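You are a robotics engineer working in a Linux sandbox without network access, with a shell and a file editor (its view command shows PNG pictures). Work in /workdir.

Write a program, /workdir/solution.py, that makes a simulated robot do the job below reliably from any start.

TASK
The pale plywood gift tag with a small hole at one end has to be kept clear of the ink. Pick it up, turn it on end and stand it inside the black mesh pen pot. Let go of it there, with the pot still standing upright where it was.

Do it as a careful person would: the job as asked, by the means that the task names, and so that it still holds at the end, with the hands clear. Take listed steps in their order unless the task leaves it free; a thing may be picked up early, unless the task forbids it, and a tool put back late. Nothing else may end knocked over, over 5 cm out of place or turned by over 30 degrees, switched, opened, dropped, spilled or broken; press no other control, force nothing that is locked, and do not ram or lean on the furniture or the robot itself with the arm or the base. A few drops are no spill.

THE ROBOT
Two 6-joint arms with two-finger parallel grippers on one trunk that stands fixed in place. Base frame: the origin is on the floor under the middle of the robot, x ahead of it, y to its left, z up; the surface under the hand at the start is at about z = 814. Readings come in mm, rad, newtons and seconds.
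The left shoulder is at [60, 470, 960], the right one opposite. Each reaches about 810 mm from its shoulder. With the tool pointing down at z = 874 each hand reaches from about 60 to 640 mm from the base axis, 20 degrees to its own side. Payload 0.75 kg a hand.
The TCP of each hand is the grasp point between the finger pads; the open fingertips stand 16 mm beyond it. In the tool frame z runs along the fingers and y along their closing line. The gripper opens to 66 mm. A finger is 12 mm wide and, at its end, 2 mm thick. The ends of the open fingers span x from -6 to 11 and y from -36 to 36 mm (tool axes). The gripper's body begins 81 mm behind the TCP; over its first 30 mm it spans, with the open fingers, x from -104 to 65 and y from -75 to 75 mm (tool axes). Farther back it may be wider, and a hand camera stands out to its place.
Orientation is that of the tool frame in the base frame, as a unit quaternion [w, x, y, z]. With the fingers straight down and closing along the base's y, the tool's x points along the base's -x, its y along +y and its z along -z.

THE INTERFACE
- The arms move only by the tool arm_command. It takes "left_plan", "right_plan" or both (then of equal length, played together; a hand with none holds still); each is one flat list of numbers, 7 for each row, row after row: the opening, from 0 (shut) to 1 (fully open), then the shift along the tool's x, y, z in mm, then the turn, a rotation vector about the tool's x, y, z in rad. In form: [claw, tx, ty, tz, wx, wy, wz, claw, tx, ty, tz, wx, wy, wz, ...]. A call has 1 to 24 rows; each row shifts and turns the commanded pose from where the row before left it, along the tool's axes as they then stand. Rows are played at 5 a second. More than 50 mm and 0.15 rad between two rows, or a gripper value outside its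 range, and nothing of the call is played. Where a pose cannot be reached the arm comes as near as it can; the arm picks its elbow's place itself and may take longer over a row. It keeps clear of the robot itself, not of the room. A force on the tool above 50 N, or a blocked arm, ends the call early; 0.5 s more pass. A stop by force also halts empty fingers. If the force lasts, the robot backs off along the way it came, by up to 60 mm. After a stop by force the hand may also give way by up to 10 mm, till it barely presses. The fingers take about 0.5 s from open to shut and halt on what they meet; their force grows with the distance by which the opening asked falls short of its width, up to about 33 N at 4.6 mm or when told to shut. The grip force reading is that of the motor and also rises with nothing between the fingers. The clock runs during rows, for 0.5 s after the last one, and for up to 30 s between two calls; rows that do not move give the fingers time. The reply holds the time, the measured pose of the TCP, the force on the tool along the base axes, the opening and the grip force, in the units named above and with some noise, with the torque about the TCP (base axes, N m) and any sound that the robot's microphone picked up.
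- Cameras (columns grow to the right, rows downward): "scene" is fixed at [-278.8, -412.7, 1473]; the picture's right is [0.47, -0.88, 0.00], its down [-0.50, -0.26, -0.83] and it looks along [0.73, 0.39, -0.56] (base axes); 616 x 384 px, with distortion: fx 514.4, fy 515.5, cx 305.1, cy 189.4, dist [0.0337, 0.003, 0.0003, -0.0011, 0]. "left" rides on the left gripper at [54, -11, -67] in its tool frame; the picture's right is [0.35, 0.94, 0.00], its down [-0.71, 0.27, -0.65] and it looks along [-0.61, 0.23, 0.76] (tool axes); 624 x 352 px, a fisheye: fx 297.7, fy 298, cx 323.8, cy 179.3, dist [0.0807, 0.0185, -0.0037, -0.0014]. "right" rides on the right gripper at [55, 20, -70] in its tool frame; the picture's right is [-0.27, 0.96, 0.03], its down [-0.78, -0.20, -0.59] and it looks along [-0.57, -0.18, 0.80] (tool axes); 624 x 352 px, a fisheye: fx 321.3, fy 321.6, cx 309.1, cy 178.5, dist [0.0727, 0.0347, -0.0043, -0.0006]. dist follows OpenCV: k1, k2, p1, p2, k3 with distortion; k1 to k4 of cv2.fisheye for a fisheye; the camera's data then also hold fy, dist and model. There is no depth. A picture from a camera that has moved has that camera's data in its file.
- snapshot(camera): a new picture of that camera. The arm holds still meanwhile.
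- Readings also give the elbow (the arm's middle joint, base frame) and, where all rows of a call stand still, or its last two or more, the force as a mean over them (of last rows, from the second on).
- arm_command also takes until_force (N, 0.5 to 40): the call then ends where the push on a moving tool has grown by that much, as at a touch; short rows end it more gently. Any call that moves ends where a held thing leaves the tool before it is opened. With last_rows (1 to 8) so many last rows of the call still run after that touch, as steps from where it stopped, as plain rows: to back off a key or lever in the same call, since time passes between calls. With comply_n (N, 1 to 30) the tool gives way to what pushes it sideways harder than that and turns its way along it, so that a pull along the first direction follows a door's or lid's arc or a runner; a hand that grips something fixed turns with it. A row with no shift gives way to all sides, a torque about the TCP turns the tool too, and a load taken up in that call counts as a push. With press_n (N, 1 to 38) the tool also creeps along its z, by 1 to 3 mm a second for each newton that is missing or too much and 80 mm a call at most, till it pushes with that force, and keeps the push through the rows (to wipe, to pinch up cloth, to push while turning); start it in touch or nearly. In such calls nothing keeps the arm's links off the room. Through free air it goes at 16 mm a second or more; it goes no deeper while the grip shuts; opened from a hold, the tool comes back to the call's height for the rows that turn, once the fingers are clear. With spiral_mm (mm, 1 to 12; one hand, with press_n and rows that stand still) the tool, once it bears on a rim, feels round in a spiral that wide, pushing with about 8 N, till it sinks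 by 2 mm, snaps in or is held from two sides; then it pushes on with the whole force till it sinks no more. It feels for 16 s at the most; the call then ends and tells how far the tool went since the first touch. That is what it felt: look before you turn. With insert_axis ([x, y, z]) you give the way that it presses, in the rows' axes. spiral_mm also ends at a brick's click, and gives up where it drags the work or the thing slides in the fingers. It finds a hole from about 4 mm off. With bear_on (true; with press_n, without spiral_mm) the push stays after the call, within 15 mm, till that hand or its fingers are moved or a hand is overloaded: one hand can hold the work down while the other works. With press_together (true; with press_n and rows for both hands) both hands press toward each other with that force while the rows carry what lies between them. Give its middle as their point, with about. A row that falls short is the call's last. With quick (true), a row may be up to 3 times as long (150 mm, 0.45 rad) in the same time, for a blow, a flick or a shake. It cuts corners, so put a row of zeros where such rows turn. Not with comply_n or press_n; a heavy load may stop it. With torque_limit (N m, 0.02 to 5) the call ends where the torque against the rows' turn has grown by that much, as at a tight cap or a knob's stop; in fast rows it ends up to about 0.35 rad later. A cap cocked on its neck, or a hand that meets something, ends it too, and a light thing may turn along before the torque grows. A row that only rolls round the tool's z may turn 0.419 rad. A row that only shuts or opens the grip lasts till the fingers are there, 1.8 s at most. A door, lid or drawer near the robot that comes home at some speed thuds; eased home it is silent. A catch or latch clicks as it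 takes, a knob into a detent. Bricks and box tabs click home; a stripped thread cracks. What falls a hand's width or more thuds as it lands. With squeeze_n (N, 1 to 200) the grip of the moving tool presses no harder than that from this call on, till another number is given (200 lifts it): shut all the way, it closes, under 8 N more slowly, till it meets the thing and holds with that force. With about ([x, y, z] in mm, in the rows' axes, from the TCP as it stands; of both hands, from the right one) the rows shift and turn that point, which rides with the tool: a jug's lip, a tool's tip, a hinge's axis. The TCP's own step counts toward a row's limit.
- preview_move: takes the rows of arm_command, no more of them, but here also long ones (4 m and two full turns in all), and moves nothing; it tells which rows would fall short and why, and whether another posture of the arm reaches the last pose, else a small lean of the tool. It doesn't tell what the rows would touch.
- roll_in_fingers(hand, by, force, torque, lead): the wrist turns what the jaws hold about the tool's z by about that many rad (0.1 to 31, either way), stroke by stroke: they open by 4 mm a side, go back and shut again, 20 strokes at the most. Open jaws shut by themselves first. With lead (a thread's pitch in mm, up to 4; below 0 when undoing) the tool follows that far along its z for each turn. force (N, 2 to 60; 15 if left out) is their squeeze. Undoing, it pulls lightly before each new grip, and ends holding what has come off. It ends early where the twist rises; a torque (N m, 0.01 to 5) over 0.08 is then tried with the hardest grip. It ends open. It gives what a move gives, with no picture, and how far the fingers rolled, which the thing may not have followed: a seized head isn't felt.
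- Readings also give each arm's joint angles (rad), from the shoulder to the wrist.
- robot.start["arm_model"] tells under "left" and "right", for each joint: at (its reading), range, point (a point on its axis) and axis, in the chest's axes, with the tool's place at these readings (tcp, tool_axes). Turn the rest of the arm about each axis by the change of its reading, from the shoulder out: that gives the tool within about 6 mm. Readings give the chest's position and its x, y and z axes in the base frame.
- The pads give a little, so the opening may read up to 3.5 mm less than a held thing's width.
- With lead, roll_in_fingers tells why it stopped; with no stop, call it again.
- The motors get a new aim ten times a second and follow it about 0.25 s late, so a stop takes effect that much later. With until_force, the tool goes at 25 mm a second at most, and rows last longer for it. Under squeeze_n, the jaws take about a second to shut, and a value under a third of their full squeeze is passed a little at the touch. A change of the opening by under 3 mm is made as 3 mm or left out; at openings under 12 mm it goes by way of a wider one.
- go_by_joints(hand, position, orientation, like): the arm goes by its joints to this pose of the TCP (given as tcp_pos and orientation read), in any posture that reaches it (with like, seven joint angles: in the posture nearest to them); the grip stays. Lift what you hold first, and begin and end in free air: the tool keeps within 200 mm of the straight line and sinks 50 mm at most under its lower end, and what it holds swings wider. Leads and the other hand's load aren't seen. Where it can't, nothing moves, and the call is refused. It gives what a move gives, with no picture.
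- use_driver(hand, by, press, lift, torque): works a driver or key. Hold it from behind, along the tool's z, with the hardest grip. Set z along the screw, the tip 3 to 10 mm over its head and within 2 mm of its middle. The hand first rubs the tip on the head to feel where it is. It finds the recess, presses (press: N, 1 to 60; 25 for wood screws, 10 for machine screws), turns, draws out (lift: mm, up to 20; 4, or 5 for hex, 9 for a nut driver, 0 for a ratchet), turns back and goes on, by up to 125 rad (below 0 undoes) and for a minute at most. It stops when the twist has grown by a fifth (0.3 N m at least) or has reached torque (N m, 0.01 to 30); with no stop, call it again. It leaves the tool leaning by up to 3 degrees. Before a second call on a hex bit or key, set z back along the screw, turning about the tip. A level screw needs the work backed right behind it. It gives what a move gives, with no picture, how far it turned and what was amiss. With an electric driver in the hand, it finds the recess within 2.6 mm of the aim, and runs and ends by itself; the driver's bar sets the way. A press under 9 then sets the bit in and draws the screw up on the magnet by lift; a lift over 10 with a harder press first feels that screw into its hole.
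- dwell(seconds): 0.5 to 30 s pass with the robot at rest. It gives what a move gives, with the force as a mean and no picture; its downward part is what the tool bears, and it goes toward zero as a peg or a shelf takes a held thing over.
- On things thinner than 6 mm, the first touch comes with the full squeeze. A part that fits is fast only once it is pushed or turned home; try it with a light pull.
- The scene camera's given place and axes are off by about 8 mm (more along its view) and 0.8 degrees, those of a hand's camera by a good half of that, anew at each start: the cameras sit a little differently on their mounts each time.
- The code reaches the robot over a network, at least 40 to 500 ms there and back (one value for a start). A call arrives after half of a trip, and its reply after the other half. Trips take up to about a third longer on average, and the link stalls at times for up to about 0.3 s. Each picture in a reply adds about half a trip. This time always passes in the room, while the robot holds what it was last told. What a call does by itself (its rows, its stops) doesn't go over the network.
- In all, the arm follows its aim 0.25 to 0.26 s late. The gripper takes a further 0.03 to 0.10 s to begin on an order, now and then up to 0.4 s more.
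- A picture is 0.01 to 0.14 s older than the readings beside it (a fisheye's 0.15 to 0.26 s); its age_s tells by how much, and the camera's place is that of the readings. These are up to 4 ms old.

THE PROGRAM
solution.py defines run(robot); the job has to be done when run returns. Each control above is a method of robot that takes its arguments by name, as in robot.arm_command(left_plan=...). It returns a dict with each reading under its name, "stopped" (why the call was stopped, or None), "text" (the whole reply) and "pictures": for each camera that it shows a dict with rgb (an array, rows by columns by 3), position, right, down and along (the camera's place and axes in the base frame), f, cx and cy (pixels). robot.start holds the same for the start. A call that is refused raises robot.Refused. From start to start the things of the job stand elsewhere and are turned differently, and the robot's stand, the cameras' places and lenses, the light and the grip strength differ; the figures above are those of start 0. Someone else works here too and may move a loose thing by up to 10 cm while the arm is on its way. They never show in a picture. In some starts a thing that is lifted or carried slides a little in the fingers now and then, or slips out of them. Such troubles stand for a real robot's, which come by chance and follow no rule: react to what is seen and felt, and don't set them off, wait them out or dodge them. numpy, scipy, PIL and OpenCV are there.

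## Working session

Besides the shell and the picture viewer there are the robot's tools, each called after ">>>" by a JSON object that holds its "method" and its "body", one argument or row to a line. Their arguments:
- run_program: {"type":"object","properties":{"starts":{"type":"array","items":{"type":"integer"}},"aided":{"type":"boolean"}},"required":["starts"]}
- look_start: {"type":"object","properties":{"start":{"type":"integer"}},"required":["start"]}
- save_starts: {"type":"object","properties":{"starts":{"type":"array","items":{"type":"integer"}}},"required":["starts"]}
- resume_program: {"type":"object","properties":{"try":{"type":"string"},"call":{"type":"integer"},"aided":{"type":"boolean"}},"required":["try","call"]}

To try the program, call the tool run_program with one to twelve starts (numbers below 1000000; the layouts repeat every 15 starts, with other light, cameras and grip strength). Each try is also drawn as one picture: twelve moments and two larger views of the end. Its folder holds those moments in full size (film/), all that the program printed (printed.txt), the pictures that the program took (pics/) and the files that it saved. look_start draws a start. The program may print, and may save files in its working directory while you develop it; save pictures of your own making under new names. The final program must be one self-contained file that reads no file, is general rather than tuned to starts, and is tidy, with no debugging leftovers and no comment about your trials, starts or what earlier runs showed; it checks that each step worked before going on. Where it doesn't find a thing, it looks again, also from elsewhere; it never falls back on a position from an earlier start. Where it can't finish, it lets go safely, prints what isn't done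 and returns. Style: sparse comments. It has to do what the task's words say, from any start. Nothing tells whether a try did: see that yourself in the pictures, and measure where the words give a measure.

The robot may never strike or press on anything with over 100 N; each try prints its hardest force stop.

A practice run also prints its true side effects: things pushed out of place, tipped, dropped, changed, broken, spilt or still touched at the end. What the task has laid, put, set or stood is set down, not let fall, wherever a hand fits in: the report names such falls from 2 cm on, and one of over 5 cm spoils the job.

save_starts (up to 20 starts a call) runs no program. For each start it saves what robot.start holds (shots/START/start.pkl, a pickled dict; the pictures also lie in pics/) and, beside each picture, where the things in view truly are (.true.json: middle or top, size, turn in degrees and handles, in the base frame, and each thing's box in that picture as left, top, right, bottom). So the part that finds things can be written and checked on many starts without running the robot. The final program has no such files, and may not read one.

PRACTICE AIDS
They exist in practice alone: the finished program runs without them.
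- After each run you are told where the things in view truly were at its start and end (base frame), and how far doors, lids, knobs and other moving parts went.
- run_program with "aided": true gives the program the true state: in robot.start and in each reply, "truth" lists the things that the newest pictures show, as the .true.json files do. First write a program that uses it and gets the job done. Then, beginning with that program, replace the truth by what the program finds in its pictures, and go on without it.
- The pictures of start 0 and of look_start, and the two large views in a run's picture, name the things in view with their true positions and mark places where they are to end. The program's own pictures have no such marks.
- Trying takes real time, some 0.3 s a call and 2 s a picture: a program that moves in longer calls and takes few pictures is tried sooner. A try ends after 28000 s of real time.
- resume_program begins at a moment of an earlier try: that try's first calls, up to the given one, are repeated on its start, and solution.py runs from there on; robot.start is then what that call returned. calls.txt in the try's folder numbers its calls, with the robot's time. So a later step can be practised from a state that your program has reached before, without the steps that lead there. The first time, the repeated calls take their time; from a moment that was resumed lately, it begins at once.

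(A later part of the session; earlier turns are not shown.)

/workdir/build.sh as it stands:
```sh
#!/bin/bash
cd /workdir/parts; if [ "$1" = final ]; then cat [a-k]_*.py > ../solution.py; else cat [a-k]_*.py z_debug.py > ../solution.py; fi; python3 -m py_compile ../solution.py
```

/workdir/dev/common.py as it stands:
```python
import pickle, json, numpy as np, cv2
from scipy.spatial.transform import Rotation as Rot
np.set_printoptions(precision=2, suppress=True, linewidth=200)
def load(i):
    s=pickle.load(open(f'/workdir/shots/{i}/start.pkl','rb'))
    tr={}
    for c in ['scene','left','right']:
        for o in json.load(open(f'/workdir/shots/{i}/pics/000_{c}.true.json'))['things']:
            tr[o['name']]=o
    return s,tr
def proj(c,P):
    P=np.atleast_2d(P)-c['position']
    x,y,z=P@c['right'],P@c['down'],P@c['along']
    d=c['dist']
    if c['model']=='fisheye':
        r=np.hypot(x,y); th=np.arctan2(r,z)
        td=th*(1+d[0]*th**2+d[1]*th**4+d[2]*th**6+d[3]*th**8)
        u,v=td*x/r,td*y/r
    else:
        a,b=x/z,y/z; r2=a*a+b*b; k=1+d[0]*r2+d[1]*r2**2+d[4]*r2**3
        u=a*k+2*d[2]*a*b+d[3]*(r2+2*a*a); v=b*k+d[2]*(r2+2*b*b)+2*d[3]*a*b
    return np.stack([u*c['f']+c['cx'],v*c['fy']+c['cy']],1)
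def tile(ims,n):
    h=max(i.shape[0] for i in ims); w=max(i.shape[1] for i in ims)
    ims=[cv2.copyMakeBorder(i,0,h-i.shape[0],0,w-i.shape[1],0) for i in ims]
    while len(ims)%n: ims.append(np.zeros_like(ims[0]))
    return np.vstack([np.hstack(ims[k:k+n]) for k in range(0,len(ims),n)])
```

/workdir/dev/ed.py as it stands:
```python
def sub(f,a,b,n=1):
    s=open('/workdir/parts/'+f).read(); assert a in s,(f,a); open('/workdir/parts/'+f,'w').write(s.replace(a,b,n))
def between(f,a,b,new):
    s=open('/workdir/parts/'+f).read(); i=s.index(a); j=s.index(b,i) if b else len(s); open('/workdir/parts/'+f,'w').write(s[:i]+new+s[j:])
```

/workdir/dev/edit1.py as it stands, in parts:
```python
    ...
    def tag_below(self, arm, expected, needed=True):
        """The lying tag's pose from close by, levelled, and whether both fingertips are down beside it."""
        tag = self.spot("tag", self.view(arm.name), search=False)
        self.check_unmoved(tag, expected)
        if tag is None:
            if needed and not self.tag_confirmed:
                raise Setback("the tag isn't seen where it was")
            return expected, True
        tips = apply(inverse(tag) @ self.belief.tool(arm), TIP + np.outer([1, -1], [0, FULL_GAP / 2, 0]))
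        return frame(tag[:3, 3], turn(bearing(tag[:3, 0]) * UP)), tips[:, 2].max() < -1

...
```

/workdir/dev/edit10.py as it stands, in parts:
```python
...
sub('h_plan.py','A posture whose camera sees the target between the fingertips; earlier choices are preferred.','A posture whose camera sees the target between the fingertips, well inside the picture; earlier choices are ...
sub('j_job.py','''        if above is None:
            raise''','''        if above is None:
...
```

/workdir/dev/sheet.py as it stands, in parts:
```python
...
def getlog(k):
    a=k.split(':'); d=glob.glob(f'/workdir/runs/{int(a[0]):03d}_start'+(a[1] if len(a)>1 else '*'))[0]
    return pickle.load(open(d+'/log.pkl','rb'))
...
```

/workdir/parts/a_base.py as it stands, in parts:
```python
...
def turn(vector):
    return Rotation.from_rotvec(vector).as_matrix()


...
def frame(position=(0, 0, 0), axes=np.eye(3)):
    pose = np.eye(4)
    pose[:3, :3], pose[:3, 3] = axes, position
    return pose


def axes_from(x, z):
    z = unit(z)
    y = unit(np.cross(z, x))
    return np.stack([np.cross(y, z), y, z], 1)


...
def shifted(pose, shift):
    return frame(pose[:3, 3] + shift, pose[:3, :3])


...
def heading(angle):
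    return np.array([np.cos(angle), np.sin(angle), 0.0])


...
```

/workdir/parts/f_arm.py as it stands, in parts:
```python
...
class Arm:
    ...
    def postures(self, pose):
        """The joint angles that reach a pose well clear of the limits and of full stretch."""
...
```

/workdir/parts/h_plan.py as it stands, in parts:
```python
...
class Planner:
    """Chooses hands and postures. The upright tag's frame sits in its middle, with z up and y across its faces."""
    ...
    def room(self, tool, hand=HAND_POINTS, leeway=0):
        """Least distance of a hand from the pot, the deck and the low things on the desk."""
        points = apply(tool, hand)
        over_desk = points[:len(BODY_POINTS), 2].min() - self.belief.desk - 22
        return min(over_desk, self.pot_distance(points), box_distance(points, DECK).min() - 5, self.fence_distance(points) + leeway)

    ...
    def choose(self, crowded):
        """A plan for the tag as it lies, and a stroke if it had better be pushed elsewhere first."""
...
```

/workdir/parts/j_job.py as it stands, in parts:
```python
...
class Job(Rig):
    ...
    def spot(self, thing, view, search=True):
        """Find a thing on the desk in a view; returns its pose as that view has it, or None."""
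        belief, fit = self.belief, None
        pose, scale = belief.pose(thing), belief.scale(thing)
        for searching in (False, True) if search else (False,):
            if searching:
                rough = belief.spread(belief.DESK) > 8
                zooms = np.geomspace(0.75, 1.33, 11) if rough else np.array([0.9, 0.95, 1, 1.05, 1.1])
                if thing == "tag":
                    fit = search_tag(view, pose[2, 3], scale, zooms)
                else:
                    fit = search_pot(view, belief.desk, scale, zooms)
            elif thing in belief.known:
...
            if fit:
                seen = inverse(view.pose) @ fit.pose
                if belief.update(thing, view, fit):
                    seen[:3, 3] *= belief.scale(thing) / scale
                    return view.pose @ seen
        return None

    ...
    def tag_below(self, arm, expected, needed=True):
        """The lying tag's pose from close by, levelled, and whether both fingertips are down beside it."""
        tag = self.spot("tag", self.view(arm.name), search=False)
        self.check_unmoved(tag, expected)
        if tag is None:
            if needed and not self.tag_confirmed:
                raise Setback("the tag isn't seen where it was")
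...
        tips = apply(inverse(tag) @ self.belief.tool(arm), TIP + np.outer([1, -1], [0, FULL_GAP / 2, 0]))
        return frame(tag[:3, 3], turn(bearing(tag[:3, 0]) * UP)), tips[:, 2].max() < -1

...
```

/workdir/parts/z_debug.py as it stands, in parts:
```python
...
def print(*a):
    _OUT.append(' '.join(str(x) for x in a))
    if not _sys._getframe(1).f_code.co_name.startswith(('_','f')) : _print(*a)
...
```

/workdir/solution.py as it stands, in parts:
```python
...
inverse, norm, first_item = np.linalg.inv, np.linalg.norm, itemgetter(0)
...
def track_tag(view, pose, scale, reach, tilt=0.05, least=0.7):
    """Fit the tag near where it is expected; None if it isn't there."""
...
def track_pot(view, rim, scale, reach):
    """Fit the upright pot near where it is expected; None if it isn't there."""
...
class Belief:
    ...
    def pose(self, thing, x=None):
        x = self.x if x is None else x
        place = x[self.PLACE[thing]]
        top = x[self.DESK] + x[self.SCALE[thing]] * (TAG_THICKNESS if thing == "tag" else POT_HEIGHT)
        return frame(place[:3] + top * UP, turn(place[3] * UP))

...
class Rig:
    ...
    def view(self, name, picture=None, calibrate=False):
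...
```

```bash
cd /workdir/dev && cat > edit11.py <<'E'
from ed import *
sub('j_job.py','''                fit = track_tag(view, pose, scale, 20) if thing == "tag" else track_pot(view, pose[:3, 3], scale, 20)
''','''                reach = np.clip(6000 / norm(pose[:3, 3] - view.pose[:3, 3]), 20, 70)
                fit = track_tag(view, pose, scale, reach) if thing == "tag" else track_pot(view, pose[:3, 3], scale, reach)
''')
sub('j_job.py','            return expected, True\n','            return expected, self.tag_confirmed\n')
E
grep -c 'reach = np.clip(6000' ../parts/j_job.py || python3 edit11.py; cd ..; ./build.sh; grep -n -A3 'reach = np.clip(6000' solution.py; grep -n 'return expected' solution.py
```

```text
0
1116:                reach = np.clip(6000 / norm(pose[:3, 3] - view.pose[:3, 3]), 20, 70)
1117-                fit = track_tag(view, pose, scale, reach) if thing == "tag" else track_pot(view, pose[:3, 3], scale, reach)
1118-            if fit:
1119-                seen = inverse(view.pose) @ fit.pose
1239:            return expected, self.tag_confirmed
```

>>> {"method": "run_program", "body": {
  "starts": [136,137,138,139,140,141,142,143,144,145,146,147]
}}

```text
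start 136: the program ran to its end; ended at 139 s after 60 calls; force stops 0; side effects: none; picture: runs/026_start136/film.png
truly, at the start (base frame, mm): plywood gift tag middle [400.0, 29.0, 787.0], turned -22.0 degrees; pen pot middle [471.0, -103.0, 835.0], turned 29.0 degrees; wooden heart stamp middle [386.0, 162.0, 796.0], turned -64.0 degrees
truly, at the end (base frame, mm): plywood gift tag middle [474.0, -101.0, 835.0], turned -48.0 degrees; pen pot middle [471.0, -103.0, 835.0], turned 29.0 degrees; wooden heart stamp middle [386.0, 162.0, 796.0], turned -64.0 degrees; long acrylic block middle [650.0, -405.0, 797.0], turned -32.0 degrees; poppy field cling stamp middle [650.0, -405.0, 786.0], turned 148.0 degrees
truly, parts that move: plate of the stamping platform turns from 0 (shut) to 108 (open) degrees: -0.2 at the start, -0.2 to -0.2 on the way, -0.2 at the end; poppy stamp case lid turns from 0 (shut) to 184 (open) degrees: -0 at the start, -0 to -0 on the way, -0 at the end
The tag stands in the pen pot.

start 137: the program ran to its end; ended at 172 s after 80 calls; force stops 0; side effects: none; picture: runs/026_start137/film.png
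truly, at the start (base frame, mm): plywood gift tag middle [434.0, 93.0, 797.0], turned 31.0 degrees; pen pot middle [501.0, -51.0, 846.0], turned -116.0 degrees; wooden heart stamp middle [386.0, 268.0, 807.0], turned -96.0 degrees
truly, at the end (base frame, mm): plywood gift tag middle [502.0, -46.0, 846.0], turned -46.0 degrees; pen pot middle [504.0, -48.0, 846.0], turned -116.0 degrees; wooden heart stamp middle [386.0, 268.0, 807.0], turned -96.0 degrees; stamp cleaner spray trigger middle [660.0, -638.0, 983.0], turned to -0.0 degrees (shut 0.0, open 20.0); long acrylic block middle [638.0, -309.0, 807.0], turned -64.0 degrees; poppy field cling stamp middle [638.0, -310.0, 797.0], turned 116.0 degrees; stamp scrub pad middle [668.0, -495.0, 803.0], turned -92.0 degrees
truly, parts that move: stamp cleaner spray trigger turns from 0 (shut) to 20 (open) degrees: -0 at the start, -0 to -0 on the way, -0 at the end; poppy stamp case lid turns from 0 (shut) to 184 (open) degrees: -0 at the start, -0 to -0 on the way, -0 at the end
The tag stands in the pen pot.

start 138: the program ran to its end; ended at 138 s after 58 calls; force stops 0; side effects: none; picture: runs/026_start138/film.png
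truly, at the start (base frame, mm): plywood gift tag middle [330.0, 117.0, 710.0], turned -176.0 degrees; pen pot middle [386.0, -14.0, 753.0], turned -101.0 degrees; wooden heart stamp middle [380.0, 256.0, 719.0], turned -65.0 degrees; grid paper middle [657.0, 55.0, 711.0], its own corners [[552.0, 267.0, 711.0], [506.0, -128.0, 711.0], [761.0, -157.0, 711.0], [807.0, 238.0, 711.0]], 100% lying open; folded white card base middle [676.0, 76.0, 712.0], its own corners [[637.0, 145.0, 713.0], [621.0, 17.0, 713.0], [621.0, 17.0, 711.0], [637.0, 145.0, 711.0]], 52% lying open; white card strip middle [671.0, 51.0, 713.0], its own corners [[654.0, 119.0, 713.0], [637.0, -9.0, 713.0], [689.0, -16.0, 713.0], [706.0, 111.0, 714.0]], 100% lying open
truly, at the end (base frame, mm): plywood gift tag middle [390.0, -12.0, 753.0], turned -36.0 degrees; pen pot middle [386.0, -14.0, 753.0], turned -101.0 degrees; stamp cleaner spray trigger middle [503.0, -617.0, 874.0], turned to -0.0 degrees (shut 0.0, open 20.0); wooden heart stamp middle [380.0, 256.0, 719.0], turned -65.0 degrees; stamp scrub pad middle [468.0, -471.0, 715.0], turned -53.0 degrees; long acrylic block middle [504.0, -310.0, 719.0], turned -57.0 degrees; poppy field cling stamp middle [504.0, -310.0, 710.0], turned 123.0 degrees
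truly, parts that move: stamp cleaner spray trigger turns from 0 (shut) to 20 (open) degrees: -0 at the start, -0 to -0 on the way, -0 at the end; poppy stamp case lid turns from 0 (shut) to 184 (open) degrees: -0 at the start, -0 to -0 on the way, -0 at the end
The tag stands in the pen pot.

start 139: the program ran to its end; ended at 124 s after 55 calls; force stops 0; side effects: none; picture: runs/026_start139/film.png
truly, at the start (base frame, mm): plywood gift tag middle [323.0, 75.0, 714.0], turned -17.0 degrees; pen pot middle [345.0, -32.0, 758.0], turned -131.0 degrees; wooden heart stamp middle [351.0, 223.0, 723.0], turned -126.0 degrees; long acrylic block middle [531.0, -215.0, 723.0], turned -119.0 degrees; poppy field cling stamp middle [531.0, -215.0, 714.0], turned 61.0 degrees; stamp cleaner spray trigger middle [532.0, -463.0, 879.0], turned to -0.0 degrees (shut 0.0, open 20.0)
truly, at the end (base frame, mm): plywood gift tag middle [352.0, -32.0, 757.0], turned -34.0 degrees; pen pot middle [345.0, -32.0, 758.0], turned -131.0 degrees; stamp cleaner spray trigger middle [532.0, -463.0, 879.0], turned to -0.0 degrees (shut 0.0, open 20.0); stamp cleaner spray middle [547.0, -488.0, 816.0], turned -59.0 degrees; wooden heart stamp middle [351.0, 223.0, 723.0], turned -126.0 degrees
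truly, parts that move: stamp cleaner spray trigger turns from 0 (shut) to 20 (open) degrees: -0 at the start, -0 to -0 on the way, -0 at the end; poppy stamp case lid turns from 0 (shut) to 184 (open) degrees: -0 at the start, -0 to -0 on the way, -0 at the end
The tag stands in the pen pot.

start 140: the program ran to its end; ended at 137 s after 57 calls; force stops 0; side effects: none; picture: runs/026_start140/film.png
truly, at the start (base frame, mm): plywood gift tag middle [428.0, 41.0, 726.0], turned 156.0 degrees; pen pot middle [434.0, -177.0, 771.0], turned -48.0 degrees; wooden heart stamp middle [509.0, 198.0, 735.0], turned -59.0 degrees; long acrylic block middle [546.0, -297.0, 736.0], turned -59.0 degrees; poppy field cling stamp middle [546.0, -297.0, 726.0], turned 121.0 degrees
truly, at the end (base frame, mm): plywood gift tag middle [440.0, -183.0, 771.0], turned 132.0 degrees; pen pot middle [434.0, -177.0, 771.0], turned -48.0 degrees; stamp cleaner spray trigger middle [464.0, -574.0, 896.0], turned to -0.0 degrees (shut 0.0, open 20.0); stamp cleaner spray middle [486.0, -593.0, 831.0], turned -41.0 degrees; long acrylic block middle [546.0, -297.0, 736.0], turned -59.0 degrees
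truly, parts that move: stamp cleaner spray trigger turns from 0 (shut) to 20 (open) degrees: -0 at the start, -0 to -0 on the way, -0 at the end; poppy stamp case lid turns from 0 (shut) to 184 (open) degrees: -0 at the start, -0 to -0 on the way, -0 at the end
The tag stands in the pen pot.

start 141: the program ran to its end; ended at 131 s after 55 calls; force stops 0; side effects: none; picture: runs/026_start141/film.png
truly, at the start (base frame, mm): plywood gift tag middle [433.0, -15.0, 719.0], turned 89.0 degrees; pen pot middle [348.0, -126.0, 763.0], turned -121.0 degrees; wooden heart stamp middle [448.0, 150.0, 727.0], turned -132.0 degrees
truly, at the end (base frame, mm): plywood gift tag middle [347.0, -125.0, 763.0], turned -56.0 degrees; pen pot middle [348.0, -126.0, 763.0], turned -121.0 degrees; stamp cleaner spray trigger middle [557.0, -652.0, 888.0], turned to -0.0 degrees (shut 0.0, open 20.0); long acrylic block middle [535.0, -332.0, 728.0], turned -53.0 degrees; poppy field cling stamp middle [535.0, -332.0, 718.0], turned 127.0 degrees
truly, parts that move: stamp cleaner spray trigger turns from 0 (shut) to 20 (open) degrees: -0 at the start, -0 to -0 on the way, -0 at the end; poppy stamp case lid turns from 0 (shut) to 184 (open) degrees: -0 at the start, -0 to -0 on the way, -0 at the end; plate of the stamping platform turns from 0 (shut) to 108 (open) degrees: -0.2 at the start, -0.2 to -0.2 on the way, -0.2 at the end
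The tag stands in the pen pot.

start 142: the program ran to its end; ended at 346 s after 128 calls; force stops 0; side effects: none; picture: runs/026_start142/film.png
truly, at the start (base frame, mm): plywood gift tag middle [382.0, 143.0, 733.0], turned 138.0 degrees; pen pot middle [323.0, -37.0, 778.0], turned 132.0 degrees; long acrylic block middle [519.0, -307.0, 743.0], turned -48.0 degrees; poppy field cling stamp middle [519.0, -308.0, 733.0], turned 132.0 degrees; wooden heart stamp middle [386.0, 273.0, 742.0], turned -109.0 degrees
truly, at the end (base frame, mm): plywood gift tag middle [323.0, -36.0, 778.0], turned 148.0 degrees; pen pot middle [323.0, -37.0, 778.0], turned 132.0 degrees; stamp cleaner spray trigger middle [458.0, -581.0, 903.0], turned to -0.0 degrees (shut 0.0, open 20.0); stamp cleaner spray middle [476.0, -604.0, 839.0], turned -53.0 degrees; wooden heart stamp middle [386.0, 273.0, 742.0], turned -109.0 degrees; long acrylic block middle [519.0, -307.0, 743.0], turned -48.0 degrees; poppy field cling stamp middle [519.0, -308.0, 733.0], turned 132.0 degrees; stamp scrub pad middle [529.0, -477.0, 739.0], turned -101.0 degrees
truly, parts that move: stamp cleaner spray trigger turns from 0 (shut) to 20 (open) degrees: -0 at the start, -0 to -0 on the way, -0 at the end; poppy stamp case lid turns from 0 (shut) to 184 (open) degrees: -0 at the start, -0 to -0 on the way, -0 at the end; plate of the stamping platform turns from 0 (shut) to 108 (open) degrees: -0.2 at the start, -0.2 to -0.2 on the way, -0.2 at the end
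Setback: the tag isn't seen where it was
Setback: stopped in row 4 (left hand): the held thing left the tool; the commanded pose is now the measured one
Setback: stopped in row 18 (left hand): the held thing left the tool; the commanded pose is now the measured one
The tag stands in the pen pot.

start 143: the program ran to its end; ended at 150 s after 56 calls; force stops 0; side effects: none; picture: runs/026_start143/film.png
truly, at the start (base frame, mm): plywood gift tag middle [456.0, 142.0, 727.0], turned -48.0 degrees; pen pot middle [419.0, -1.0, 771.0], turned -121.0 degrees; wooden heart stamp middle [385.0, 278.0, 736.0], turned -67.0 degrees
truly, at the end (base frame, mm): plywood gift tag middle [425.0, 0.0, 771.0], turned 143.0 degrees; pen pot middle [420.0, -1.0, 771.0], turned -121.0 degrees; stamp cleaner spray trigger middle [587.0, -565.0, 896.0], turned to -0.0 degrees (shut 0.0, open 20.0); wooden heart stamp middle [385.0, 278.0, 736.0], turned -67.0 degrees; stamp cleaner spray middle [615.0, -573.0, 831.0], turned -16.0 degrees; stamp scrub pad middle [566.0, -444.0, 732.0], turned -100.0 degrees
truly, parts that move: stamp cleaner spray trigger turns from 0 (shut) to 20 (open) degrees: -0 at the start, -0 to -0 on the way, -0 at the end; poppy stamp case lid turns from 0 (shut) to 184 (open) degrees: -0 at the start, -0 to -0 on the way, -0 at the end
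The tag stands in the pen pot.

start 144: the program ran to its end; ended at 320 s after 138 calls; force stops 0; side effects: tag was dropped, not set down; picture: runs/026_start144/film.png
truly, at the start (base frame, mm): plywood gift tag middle [503.0, 22.0, 805.0], turned -92.0 degrees; pen pot middle [392.0, -103.0, 855.0], turned 179.0 degrees; wooden heart stamp middle [440.0, 206.0, 815.0], turned -30.0 degrees
truly, at the end (base frame, mm): plywood gift tag middle [584.0, 7.0, 808.0], turned -168.0 degrees; pen pot middle [392.0, -103.0, 855.0], turned 179.0 degrees; wooden heart stamp middle [440.0, 206.0, 815.0], turned -30.0 degrees; stamp cleaner spray trigger middle [637.0, -721.0, 992.0], turned to -0.0 degrees (shut 0.0, open 20.0)
truly, parts that move: stamp cleaner spray trigger turns from 0 (shut) to 20 (open) degrees: -0 at the start, -0 to -0 on the way, -0 at the end; poppy stamp case lid turns from 0 (shut) to 184 (open) degrees: -0 at the start, -0 to -0 on the way, -0 at the end; plate of the stamping platform turns from 0 (shut) to 108 (open) degrees: -0.2 at the start, -0.2 to -0.2 on the way, -0.2 at the end
Setback: stopped in row 16 (left hand): the held thing left the tool; the commanded pose is now the measured one
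Setback: the tag can't be reached where it lies
Setback: the tag can't be reached where it lies
Setback: the tag can't be reached where it lies
Setback: the tag can't be reached where it lies
Setback: the tag can't be reached where it lies
Setback: the tag can't be reached where it lies
Setback: the tag can't be reached where it lies
Setback: the tag can't be reached where it lies
Setback: the tag can't be reached where it lies
Setback: the tag can't be reached where it lies
Setback: the tag can't be reached where it lies
Not done: the tag isn't known to stand in the pen pot.

start 145: the program ran to its end; ended at 138 s after 56 calls; force stops 0; side effects: none; picture: runs/026_start145/film.png
truly, at the start (base frame, mm): plywood gift tag middle [350.0, -20.0, 734.0], turned -150.0 degrees; pen pot middle [298.0, -135.0, 780.0], turned -46.0 degrees; wooden heart stamp middle [389.0, 127.0, 743.0], turned -150.0 degrees; long acrylic block middle [544.0, -384.0, 744.0], turned -101.0 degrees; poppy field cling stamp middle [544.0, -384.0, 734.0], turned 79.0 degrees
truly, at the end (base frame, mm): plywood gift tag middle [301.0, -135.0, 780.0], turned -35.0 degrees; pen pot middle [298.0, -135.0, 780.0], turned -46.0 degrees; stamp cleaner spray trigger middle [513.0, -691.0, 907.0], turned to -0.0 degrees (shut 0.0, open 20.0); long acrylic block middle [544.0, -384.0, 744.0], turned -101.0 degrees; poppy field cling stamp middle [544.0, -384.0, 734.0], turned 79.0 degrees; stamp scrub pad middle [488.0, -554.0, 740.0], turned -110.0 degrees
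truly, parts that move: stamp cleaner spray trigger turns from 0 (shut) to 20 (open) degrees: -0 at the start, -0 to -0 on the way, -0 at the end; plate of the stamping platform turns from 0 (shut) to 108 (open) degrees: -0.2 at the start, -0.2 to -0.2 on the way, -0.2 at the end; poppy stamp case lid turns from 0 (shut) to 184 (open) degrees: -0 at the start, -0 to -0 on the way, -0 at the end
The tag stands in the pen pot.

start 146: the program ran to its end; ended at 137 s after 57 calls; force stops 0; side effects: none; picture: runs/026_start146/film.png
truly, at the start (base frame, mm): plywood gift tag middle [351.0, 117.0, 801.0], turned -75.0 degrees; pen pot middle [337.0, -19.0, 850.0], turned -147.0 degrees; wooden heart stamp middle [433.0, 273.0, 811.0], turned -65.0 degrees
truly, at the end (base frame, mm): plywood gift tag middle [337.0, -15.0, 850.0], turned 148.0 degrees; pen pot middle [337.0, -19.0, 850.0], turned -147.0 degrees; stamp cleaner spray trigger middle [473.0, -642.0, 987.0], turned to -0.0 degrees (shut 0.0, open 20.0); wooden heart stamp middle [433.0, 273.0, 811.0], turned -65.0 degrees; stamp cleaner spray middle [500.0, -659.0, 916.0], turned -32.0 degrees; long acrylic block middle [641.0, -356.0, 811.0], turned -91.0 degrees; stamp scrub pad middle [597.0, -543.0, 807.0], turned -97.0 degrees; poppy field cling stamp middle [641.0, -356.0, 801.0], turned 89.0 degrees
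truly, parts that move: stamp cleaner spray trigger turns from 0 (shut) to 20 (open) degrees: -0 at the start, -0 to -0 on the way, -0 at the end
The tag stands in the pen pot.

start 147: the program ran to its end; ended at 142 s after 60 calls; force stops 0; side effects: none; picture: runs/026_start147/film.png
truly, at the start (base frame, mm): plywood gift tag middle [330.0, 186.0, 786.0], turned -156.0 degrees; pen pot middle [351.0, -38.0, 835.0], turned -48.0 degrees; wooden heart stamp middle [481.0, 266.0, 796.0], turned -91.0 degrees
truly, at the end (base frame, mm): plywood gift tag middle [353.0, -36.0, 835.0], turned 146.0 degrees; pen pot middle [351.0, -38.0, 835.0], turned -48.0 degrees; wooden heart stamp middle [481.0, 266.0, 796.0], turned -91.0 degrees; stamp cleaner spray trigger middle [646.0, -610.0, 971.0], turned to -0.0 degrees (shut 0.0, open 20.0); stamp scrub pad middle [589.0, -433.0, 791.0], turned -43.0 degrees
truly, parts that move: stamp cleaner spray trigger turns from 0 (shut) to 20 (open) degrees: -0 at the start, -0 to -0 on the way, -0 at the end; poppy stamp case lid turns from 0 (shut) to 184 (open) degrees: -0 at the start, -0 to -0 on the way, -0 at the end
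The tag stands in the pen pot.
```

```bash
cd /workdir && grep -v '^   ' runs/026_start144/dbg.txt | cut -c1-200 | sed -n '10,50p'; echo; grep -E 'STOP|PLAN|STROKE|tag scene|Setback' runs/026_start142/dbg.txt | cut -c1-170; echo; grep -v '^   travel' runs/026_start137/dbg.txt | sed -n '11,200p' | cut -c1-140
```

```text
[4] c13 spot pot right none
PLAN 7 left lean -24 along 0 room 26 end 1 tilt 48 at [ 35.   0. 189.] pinch 0 crowd (array([False, False, False, False]),) offs [-1.3 -0.1 -0.3  4.  -1.5  3.4 -0.1 -0.2 -0.2  1.1 -2.7  1.3]
[5] c19 spot tag left [513.1  17.9 806.5] sc 1.044  tips [ 10.8 -36.   64.2] [10.7 30.1 64.3]
[6] c21 spot tag left [512.3  18.5 806.4] sc 1.043  tips [  1.6 -35.2  28.4] [ 1.7 30.3 37.2]
[7] c24 spot tag left [512.6  18.6 807. ] sc 1.043  tips [ -0.7 -36.4   8.5] [-0.4 29.  17.8]
[8] c28 spot tag left [513.8  17.4 806.3] sc 1.045  tips [  3.8 -31.4  -1.6] [ 4.  33.2 -2.1]
grip c29 left to 0.0: 61.6 force 31.7
  STOP 31 attempt/hand_over stopped in row 16 (left hand): the held thing left the tool; the commanded pose is now the measured one
  TEXT 31 attempt/hand_over heard: thud
Setback: stopped in row 16 (left hand): the held thing left the tool; the commanded pose is now the measured one
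grip c32 left to 10.0: 9.9 force 0.1
grip c33 left to 66.0: 66.1 force 0.0
[9] c34 spot tag scene [589.   -1.6 807.3] sc 1.044 
[9] c34 spot pot scene [ 397.3 -108.2  900.4] sc 1.049 
[10] c39 spot pot left [ 399.6 -106.   903.2] sc 1.049 
[10] c39 spot tag left [591.2   2.3 808.2] sc 1.044 
[11] c42 spot pot right [ 400.3 -107.   903. ] sc 1.050 
[11] c42 spot tag right [594.9   3.8 803.3] sc 1.044 
[12] c44 spot tag left [591.7   3.4 807.9] sc 1.045 
[12] c44 spot pot left none
[13] c46 spot tag right [593.3   3.9 806.8] sc 1.045 
[13] c46 spot pot right none
no plan
Setback: the tag can't be reached where it lies
[14] c47 spot tag scene [591.5   1.4 807.1] sc 1.044 
[14] c47 spot pot scene [ 400.1 -104.4  901.7] sc 1.051 
[15] c49 spot pot left [ 400.  -106.4  902. ] sc 1.050 
[15] c49 spot tag left [590.    3.5 808.1] sc 1.045 
[16] c51 spot pot right [ 400.2 -106.6  901.5] sc 1.051 
[16] c51 spot tag right [591.    2.4 803.7] sc 1.045 
[17] c53 spot tag left [591.7   4.1 806.9] sc 1.045 
[17] c53 spot pot left [ 400.9 -105.3  901.8] sc 1.052 
[18] c55 spot tag right [592.    4.2 805.5] sc 1.046 
[18] c55 spot pot right none
no plan
Setback: the tag can't be reached where it lies
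[19] c56 spot tag scene [591.4   1.8 806. ] sc 1.045 
[19] c56 spot pot scene [ 400.4 -103.7  901.7] sc 1.052 
[20] c58 spot pot left [ 400.  -106.4  901.3] sc 1.052 
[20] c58 spot tag left [590.3   3.7 807.1] sc 1.046 
[21] c60 spot pot right [ 400.5 -106.4  902.1] sc 1.052 

[0] c1 spot tag scene [385.1 123.1 731.2] sc 0.942 
PLAN 3 left lean 6 along 0 room 42 end -1 tilt 36 at [ 36. -61. 155.] pinch 0 crowd (array([False, False, False, False]),) offs [ 0.3 -0.8 -0.2  1.9 -0.4 -1.6  0.1 -0.1  
Setback: the tag isn't seen where it was
[7] c21 spot tag scene none
PLAN 3 left lean 6 along 0 room 42 end -1 tilt 36 at [ -40. -130.  158.] pinch 0 crowd (array([False, False,  True, False]),) offs [ 0.1 -0.3 -0.2  2.  -1.  -2.2  0.2 -0.
  STOP 42 attempt/hand_over stopped in row 4 (left hand): the held thing left the tool; the commanded pose is now the measured one
Setback: stopped in row 4 (left hand): the held thing left the tool; the commanded pose is now the measured one
[16] c46 spot tag scene none
PLAN 3 left lean 6 along 0 room 42 end -1 tilt 36 at [ -42. -118.  158.] pinch 0 crowd (array([False, False,  True, False]),) offs [-0.  -0.3 -0.3  2.  -0.8 -2.3  0.  -0.
  STOP 70 attempt/hand_over stopped in row 18 (left hand): the held thing left the tool; the commanded pose is now the measured one
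Setback: stopped in row 18 (left hand): the held thing left the tool; the commanded pose is now the measured one
[25] c73 spot tag scene none
PLAN 4 left lean 12 along 0 room 36 end -1 tilt 36 at [-84.  34. 158.] pinch 0 crowd (array([False, False,  True,  True]),) offs [-0.1 -0.2 -0.3  2.  -0.7 -2.4  0.   0.1 

PLAN 5 left lean 6 along 0 room 38 end -1 tilt 24 at [ 35.   0. 155.] pinch 25 crowd (array([False, False, False, False]),) offs [-0.7 -0.  
   move c16 left attempt/pick miss [-0.2 -0.7  1.3 -0.1  0.1 -0.3] F [ 1.9 -1.7  5.6] gap 65.9 held [ 2. -3.  2. -3. -6. -0.]
[5] c17 spot tag left [433.1  91.5 798.5] sc 1.046  tips [ 12.8 -32.2  61.6] [13.1 33.7 61.7]
   move c18 left attempt/pick miss [-0.7  1.1 -6.7  0.7  0.2  0.2] F [ 17.2 -13.9  -4.2] gap 65.9 held [  1. -29.   2.   4.  -4.  -5.]
   move c19 left attempt/pick miss [ 0.3 -0.7  1.8 -0.2  0.1 -0.1] F [ 7.4 -7.7 -6.6] gap 65.9 held [ -1. -29.  -2.   2.  -1.  -2.]
[6] c20 spot tag left [432.8  92.1 798.1] sc 1.046  tips [ -0.4 -30.7  38.2] [-0.3 34.5 28.8]
   move c21 left attempt/pick miss [ 1.1  0.1  6.  -0.4 -0.3 -0.2] F [ 1.3 -2.3  6.1] gap 65.9 held [-0. -3.  1.  1. -5.  1.]
[7] c22 spot tag left [432.8  92.3 798.2] sc 1.047  tips [  0.8 -30.   23. ] [ 1.  35.1 13.1]
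   move c23 left attempt/pick miss [-0.3 -0.4  6.7 -0.3 -0.4  0. ] F [-6.7  6.6 10.9] gap 65.9 held [ 1.  7. -3.  2. -5. -1.]
   move c24 left attempt/pick miss [-2.9  5.4  5.9  0.8  0.8  0.9] F [-23.9  25.2  15.9] gap 66.1 held [  4.   7.  -9.   2. -15.  -8.]
   move c25 left attempt/pick miss [-0.2  2.   6.1  0.3 -0.2  0.6] F [-18.8  21.6  11.2] gap 65.6 held [ 2.  6. -6.  3. -6. -5.]
[8] c26 spot tag left none
   move c27 left attempt/pick miss [-0.2 -0.5 -2.7  0.4 -0.1  0.1] F [ 1.9 -1.4 -9.5] gap 65.9 held [  0. -33.  -0.   2.  -1.  -1.]
   move c28 left attempt/pick miss [ 0.6 -2.8  5.1 -0.6 -0.3 -0.3] F [ 15.3 -16.5  -3.3] gap 65.9 held [ -1. -29.   5.   1.  -6.   0.]
[9] c29 spot tag left [431.9  92.8 799.5] sc 1.046  tips [ -1.4 -33.4  40.6] [ 0.  31.7 30.5]
   move c30 left attempt/pick miss [-0.6 -0.  -3.9  0.3  0.6  0.2] F [ 0.2 -0.2  5.7] gap 65.9 held [ -1.  -6.   9.  -2. -10.   1.]
[10] c31 spot tag left [431.1  92.5 800.7] sc 1.046  tips [ -0.  -29.1  12.3] [-0.2 36.2  3.7]
   move c32 left attempt/pick miss [ 0.6  2.   7.1 -0.2 -0.4  0.6] F [ 5.6 -2.9 18.6] gap 65.9 held [  0.   5.   2.   3. -10.  -5.]
   move c33 left attempt/pick miss [-3.3  8.1  6.   0.7  0.7  0.8] F [-23.6  24.8  18.8] gap 66.1 held [  3.   9.  -7.   0. -16.  -6.]
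   move c34 left attempt/pick miss [ 3.7  1.6  9.7 -0.7 -1.   0.3] F [-13.7  15.3  11.5] gap 65.4 held [ 3.  9. -1. -0. -0.  1.]
[11] c35 spot tag left [440.4  83.6 800.5] sc 1.046  tips [  1.6 -28.7   0.1] [ 0.  36.6 -1.7]
   move c36 left attempt/pick miss [-3.6  2.1 -6.1  0.3  0.2 -0.2] F [ 0.3 -0.9 -8.7] gap 65.9 held [ -1. -27.  -9.  -2.   4.   2.]
   move c37 left attempt/pick miss [-2.1  2.2 -5.3  0.4  0.4  0.4] F [ 16.3 -16.6  -4.7] gap 65.9 held [ -2. -29.   2.   2.  -6.  -2.]
[12] c38 spot tag left [439.3  83.1 800.5] sc 1.046  tips [  0.8 -26.3  29.7] [ 0.3 39.  21.1]
   move c39 left attempt/pick miss [ 1.  -0.2  3.5 -0.6 -0.3  0.3] F [ 0.8 -0.6  5.6] gap 65.9 held [-0. -2. -2. -1. -2. -2.]
[13] c40 spot tag left [439.7  83.2 800. ] sc 1.046  tips [  0.6 -30.   21.1] [ 0.3 35.1 11. ]
   move c41 left attempt/pick miss [ 0.2  0.3  8.7 -0.3 -0.1  0.1] F [-1.4  2.6 17.3] gap 65.9 held [ 1.  8. -3. -2. -8. -3.]
   move c42 left attempt/pick miss [1.9 1.6 8.5 0.7 0.3 0.3] F [-21.2  22.3  10. ] gap 65.9 held [  1.   0.  -7.   1. -11.  -8.]
   move c43 left attempt/pick miss [ 3.   1.2  8.8  0.1 -0.3  0.3] F [-18.8  21.3   6.1] gap 65.9 held [  2.   3. -12.  -1.   0.  -5.]
[14] c44 spot tag left [443.1  77.7 800.3] sc 1.046  tips [  3.8 -34.5  -3.6] [ 2.6 31.4 -3.7]
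grip c45 left to 0.0: 61.6 force 31.9
   move c46 left attempt/pick miss [ 2.1 -0.8  4.4  0.  -0.3 -0.5] F [ 1.7 -0.6 -8.4] gap 61.6 held [ -0. -30.  -8.  -1.   3.   2.]
[15] c49 held left r12 d [-0.6 -1.1  2.6  0.1 -1.3 -0.4] 
   move c51 right attempt/hand_over miss [-0.7  0.3 -2.8 -0.2  0.2 -0.1] F [17.8 27.   5.9] gap 65.9 held [ -2. -28.  -0.   3.  -5.  -4.]
[16] c52 held left r12 d [-0.1 -0.1  0.4  0.3  0.3 -0.2] 
   move c53 right attempt/hand_over miss [-0.6  1.6  5.6  0.7 -0.3  0.2] F [2.9 6.7 6.9] gap 65.9 held [-3. -7.  2.  2. -2. -2.]
   move c54 right attempt/hand_over miss [-0.1 -2.2 -3.8 -0.6 -0.1 -0.1] F [3.7 6.  5.9] gap 65.9 held [-3. -5. -7.  7.  3. -6.]
   move c55 right attempt/hand_over miss [-1.3 -0.8 -3.  -0.3  0.5 -0.1] F [-14.1 -19.1  -3.2] gap 65.9 held [ -3.  -5. -14.   7.   1.  -9.]
grip c56 right to 0.0: 3.0 force 33.1
[17] c57 held left r12 d [ 0.1 -0.   0.   0.3  0.7  0.6] 
grip c58 left to 66.0: 65.9 force 0.0
   move c59 left attempt/hand_over miss [ 0.4 -1.2  7.6 -0.7 -0.6  0.2] F [  9.6  -7.6 -10.5] gap 65.9 held [ -3. -21.   2.  -6.  -6.   4.]
[18] c60 held left r12 d [ 1.7 -1.2  0.4 -0.2 -0.2 -1.3] 
   move c61 right attempt/hand_over miss [ 2.5  2.1  4.9  0.5 -0.5  0.2] F [15.3 20.1  1.4] gap 3.0 held [ -2. -30.   4.   4.  -3.  -4.]
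   move c65 right attempt/insert miss [ 0.7 -0.1  1.3  0.1  0.2 -0.2] F [24.2 25.4  8. ] gap 3.0 held [ -1. -29.   6.  -1.  -7.   0.]
[19] c67 spot pot left [497.3 -53.1 897.8] sc 1.049 
[19] c67 held left r12 d [-0.8  2.2 -2.   0.6  0.7  0.1] 
   move c68 right attempt/insert miss [-0.2 -0.  -1.3  0.  -0.2  0.1] F [22.  23.   6.3] gap 3.0 held [ -2. -27.  -1.   0.  -1.  -2.]
[20] c69 spot pot left [497.6 -53.2 897.4] sc 1.049 
[20] c69 held left r12 d [-0.   0.5  0.7  1.3  0.3 -0.2] 
   move c70 right attempt/insert miss [ 1.7 -0.4 -1.5 -0.2 -0.   0.1] F [5.1 5.3 7.5] gap 3.0 held [-0. -6.  3.  1. -3. -0.]
   move c71 right attempt/insert miss [ 1.4  3.8  5.1  0.3 -0.6  0.2] F [11.5 10.4 11.6] gap 3.0 held [ 1. -3.  9.  3. -4. -1.]
grip c72 right to 10.0: 9.9 force 0.0
   move c73 right attempt/insert miss [ 0.8  1.3  1.6 -0.2  0.1  0.1] F [-1.9 -2.9 -9.9] gap 9.9 held [  0. -32.  -4.   1.  -1.   1.]
[21] c75 spot pot left [500.  -50.5 898.1] sc 1.048 
PALE 0.00
grip c76 right to 66.0: 65.9 force 0.0
[22] c79 spot pot right [502.4 -49.5 899.1] sc 1.050 
PALE 0.44
The tag stands in the pen pot.
```

View /workdir/runs/026_start144/film.png

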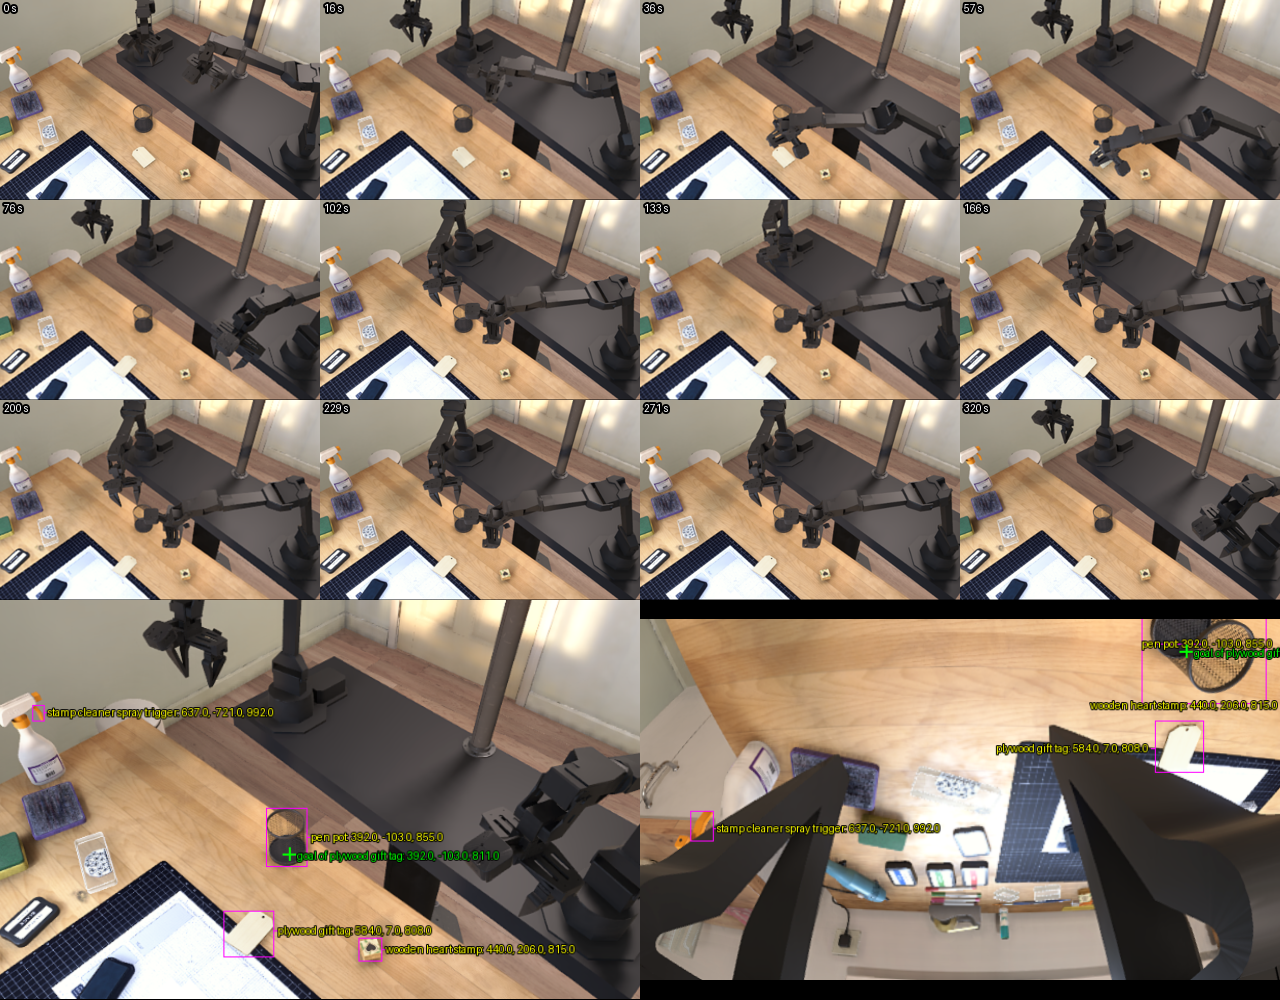

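```bash
cd /workdir/dev && python3 sheet.py 1 026:137 8,11,19,20,21,22; sed -n 1,60p fake.py; cat > t9.py <<'E'
from sheet import *
import time
L=getlog('26:144'); st,_=load(9)
class R: start=st
J=S.Job(R); B=J.belief; P=J.planner; B.x=L[5][4].copy(); P.free_spot=B.pose('tag')[:3,3]; B.x=L[14][4].copy(); B.known={'tag','pot'}
o=S.Planner.stroke
def n(s,tip,shift):
    r=o(s,tip,shift); S._print(tip,shift,r is not None); return r
S.Planner.stroke=n
t=time.time(); r=P.choose(np.zeros(4,bool)); print(time.time()-t, r[0] is not None, r[1] is not None)
a=J.arms['left']; tip=B.pose('tag')[:3,3]+[-18,0,0]
for lean in (24,34,42,50,60):
  for toward in range(0,360,30):
    for roll in range(0,360,90):
        axes=S.turn(np.radians(lean)*np.cross(S.UP,S.heading(np.radians(toward))))@S.axes_from(S.heading(np.radians(roll)),-S.UP)
        s=S.frame(tip-axes@S.TIP,axes); k=[len(a.postures(S.shifted(s,m))) for m in (70*S.UP,0,np.array([-60,0,0]),np.array([-60,0,40]))]
        if k[1]: print(lean,toward,roll,k,round(P.room(s,S.SHUT_POINTS)),a.postures(s)[0])
E
OMP_NUM_THREADS=1 python3 t9.py
```

```text
"""Kinematic dry run of the whole job: perfect arms, perfect sight."""
from t_plan import *
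import solution as S
from multiprocessing import Pool
import builtins; print=builtins.print
class R:
    class Refused(Exception): pass
def dry(k,tagmove=True,potmove=False):
    rng=np.random.default_rng(k); B=setup(k%15); J=Job.__new__(Job); J.robot=R; J.arms=B.arms; J.belief=B; J.planner=P=Planner(B); log=[]; worst=[99,'']
    B.covariance*=1e-4
    for a in B.arms.values(): a.band*=0
    S._S.update(n=0,r={'left_grasp_force':0,'right_grasp_force':0}); S._OUT.clear()
    def play(arm,poses,openings=None,**kw):
        c=P.clearance(arm); o=P.other(arm)
        for p in poses:
            arm.q,m=arm.solve(p); arm.pose=arm.command=p
            d=min(hands_apart(p,B.tool(o)),P.pot_distance(apply(p,BODY_POINTS)),box_distance(apply(p,BODY_POINTS),DECK).min())
            d+=10*('slide' in S._who())+6*('pick' in S._who())
            if d<worst[0]: worst[:]=round(d),S._who()
        if openings is not None: arm.opening=openings[-1]; arm.gap=max(arm.opening*66,60*B.scale('tag') if 'pick' in S._who() else 3)
    def travel(arm,goal):
        arm.anchored=True
        if np.abs(goal-arm.q).max()<.05: return
        st=P.route(arm,goal)
        if st is None: raise Setback('no way '+arm.name+S._who()+f' {P.clearance(arm)(arm.q):.0f} {P.clearance(arm)(goal):.0f}')
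        arm.q=goal.copy(); arm.pose=arm.command=arm.chain(goal)[0]
    J.play=play; J.travel=travel; J.view=lambda name,*a,**k:name; J.anchor=lambda a:None
    def spot(thing,name,**k):
        if name!='scene':
            d=apply(inverse(B.camera(name)),B.pose(thing)[:3,3])
            if d[2]<0 or abs(d[1]/d[2])>.6 or abs(d[0]/d[2])>1: return None
        return B.pose(thing)
    J.spot=spot; J.held_tag=lambda v,a,*x,**k: B.tool(a)@a.load; S.pale_share=lambda *a:1; S.clutter=lambda *a:[0]*4
    osl=J.slide
    def sl(*s):
        osl(*s); B.x[24:26]+=(s[2]-12*unit(s[2]))[:2]
    J.slide=sl
    P.free_spot=B.pose('tag')[:3,3].copy(); x=B.x.copy(); t0=time.time()
    while k>=15:
        B.x=x.copy(); i=28 if potmove else 24; B.x[i:i+2]+=rng.uniform(50,100)*heading(rng.uniform(0,7))[:2]; B.x[27]+=rng.uniform(-.3,.3) if k<1000 else rng.uniform(-3,3)
        o=apply(B.pose('tag'),TAG_POINTS*B.scale('tag'))
        if P.pot_distance(o)>2 and o[:,0].max()<570*B.scale('tag') and o[:,0].min()>195 and B.x[28]>240: break
    try: J.attempt(); J.withdraw(); r='ok' if not any('withdrawn' in l for l in S._OUT) else 'withdraw'
    except Setback as e: r=str(e)
    pl=[l for l in S._OUT if 'PLAN' in l or 'no plan' in l]
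    return k,k%15,r,worst,round(time.time()-t0),B.x[24:26].round(),'slid' if any('slide' in l for l in S._OUT) else '',pl[-1].split('offs')[0] if pl else '',[l[:8] for l in pl]
if __name__=='__main__':
    a,b=int(sys.argv[1]),int(sys.argv[2]); from functools import partial
    res=Pool(2).map(partial(dry,potmove=len(sys.argv)>3),range(a,b),1)
    for r in res:
        if b<=15 or r[2]!='ok' or r[3][0]<10 or len(r[-1])>2 or int(r[-1][-1].split()[1])>13: print(*r)
    print(sum(r[2]=='ok' for r in res),'of',len(res),'slid',sum(bool(r[6]) for r in res),'time',max(r[4] for r in res))
    print('no first plan',sum(r[-1][:1]==['no plan'] for r in res))
[617.8 -36.8 801.2] [-52.2  81.8  -0. ] False
[617.8 -36.8 801.2] [-38.7  60.7  -0. ] False
[651.9  16.3 801.2] [-45.9 -10.2  -0. ] False
[646.4  37.5 801.2] [-39.6 -25.3  -0. ] False
[646.4  37.5 801.2] [-60.7 -38.7  -0. ] False
[651.9  16.3 801.2] [-70.3 -15.6  -0. ] False
[651.9  16.3 801.2] [-94.7 -21.   -0. ] False
[582.7  18.3 805.9] [-45.7  71.7  -0. ] False
[582.7  18.3 805.9] [-32.3  50.6  -0. ] False
[574.8  -0.8 805.9] [-34.2  -7.6  -0. ] False
[577.2  -6.6 805.9] [-29.5 -18.8  -0. ] False
[577.2  -6.6 805.9] [-50.6 -32.3  -0. ] False
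[574.8  -0.8 805.9] [-58.6 -13.   -0. ] False
[574.8  -0.8 805.9] [-83.  -18.4  -0. ] False
[655.9  -5.3 801.2] [-96.2  12.8  -0. ] False
[655.9  -5.3 801.2] [-71.4   9.5  -0. ] False
[655.9  -5.3 801.2] [-46.6   6.2  -0. ] False
[602.2 -41.2 801.2] [-10.2  45.9  -0. ] False
[646.4  37.5 801.2] [-81.8 -52.2  -0. ] False
[602.2 -41.2 801.2] [-15.6  70.3  -0. ] False
[617.8 -36.8 801.2] [-25.3  39.6  -0. ] False
[574.5   5.5 805.9] [-84.3  11.2  -0. ] False
[574.5   5.5 805.9] [-59.5   7.9  -0. ] False
[574.5   5.5 805.9] [-34.7   4.6  -0. ] False
[588.5  20.7 805.9] [-7.6 34.2 -0. ] False
[577.2  -6.6 805.9] [-71.7 -45.7  -0. ] False
[588.5  20.7 805.9] [-13.   58.6  -0. ] False
[582.7  18.3 805.9] [-18.8  29.5  -0. ] False
7.847246170043945 False False
34 120 0 [2, 2, 2, 2] 2 [ 0.7  1.   0.8  0.3  0.8 -2.6]
34 120 90 [2, 2, 2, 2] 1 [ 0.7  1.1  0.7  0.3  0.8 -1. ]
34 120 180 [2, 2, 2, 2] 2 [0.7 1.1 0.7 0.3 0.8 0.5]
34 120 270 [2, 2, 2, 2] 2 [0.7 1.  0.8 0.3 0.8 2.1]
34 150 0 [1, 1, 2, 2] 2 [ 0.8  1.   0.8 -0.2  0.7 -2.2]
34 150 90 [1, 1, 2, 2] 2 [ 0.8  1.   0.8 -0.2  0.8 -0.7]
34 150 180 [1, 1, 2, 2] 1 [ 0.8  1.   0.8 -0.2  0.8  0.9]
34 150 270 [1, 1, 2, 2] 2 [ 0.8  1.   0.8 -0.2  0.7  2.5]
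42 120 0 [2, 2, 1, 2] -14 [ 0.7  1.   1.   0.5  0.5 -2.8]
42 120 90 [2, 2, 2, 2] -13 [ 0.7  1.   1.   0.5  0.6 -1.2]
42 120 180 [2, 2, 2, 2] -15 [0.7 1.  1.  0.5 0.6 0.3]
42 120 270 [2, 2, 2, 2] -19 [0.7 1.  1.  0.5 0.5 1.9]
42 150 0 [2, 2, 2, 2] -19 [ 0.8  0.9  1.  -0.4  0.5 -2. ]
42 150 90 [2, 2, 1, 2] -15 [ 0.8  1.   1.  -0.4  0.5 -0.5]
42 150 180 [2, 2, 2, 2] -13 [ 0.8  0.9  1.  -0.4  0.5  1.1]
42 150 270 [2, 2, 1, 2] -14 [ 0.8  0.9  1.  -0.4  0.5  2.6]
50 120 0 [1, 1, 2, 1] -31 [ 0.6  0.9  1.2 -2.2 -0.4 -0.1]
50 120 90 [2, 2, 2, 2] -27 [ 0.6  0.9  1.1  0.9  0.4 -1.6]
50 120 180 [1, 1, 2, 1] -31 [ 0.6  0.9  1.1  0.9  0.4 -0.1]
50 120 270 [2, 2, 2, 2] -41 [0.6 0.9 1.1 0.9 0.4 1.4]
50 150 0 [2, 2, 2, 2] -41 [ 0.8  0.9  1.2 -0.9  0.3 -1.6]
50 150 90 [2, 1, 2, 1] -31 [ 0.8  0.9  1.2 -0.8  0.3 -0.1]
50 150 180 [2, 2, 2, 2] -27 [ 0.8  0.9  1.2 -0.8  0.3  1.5]
50 150 270 [2, 1, 2, 1] -31 [ 0.8  0.9  1.2  2.3 -0.3 -0. ]
60 120 0 [2, 2, 2, 2] -51 [ 0.6  0.9  1.3 -1.4 -0.4 -0.9]
60 120 90 [2, 2, 2, 2] -45 [ 0.6  0.9  1.3 -1.4 -0.4  0.7]
60 120 180 [2, 2, 2, 2] -52 [ 0.6  0.9  1.2 -1.5 -0.4  2.3]
60 120 270 [2, 2, 1, 2] -67 [ 0.6  0.9  1.3 -1.4 -0.4 -2.5]
60 150 0 [2, 2, 2, 2] -67 [ 0.8  0.9  1.3  1.2 -0.3  2.7]
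60 150 90 [2, 2, 2, 2] -52 [ 0.8  0.9  1.3  1.2 -0.3 -2.1]
60 150 180 [0, 2, 2, 2] -45 [ 0.8  0.9  1.3  1.2 -0.3 -0.5]
60 150 270 [0, 2, 2, 2] -51 [ 0.8  0.9  1.3  1.2 -0.3  1.1]
```

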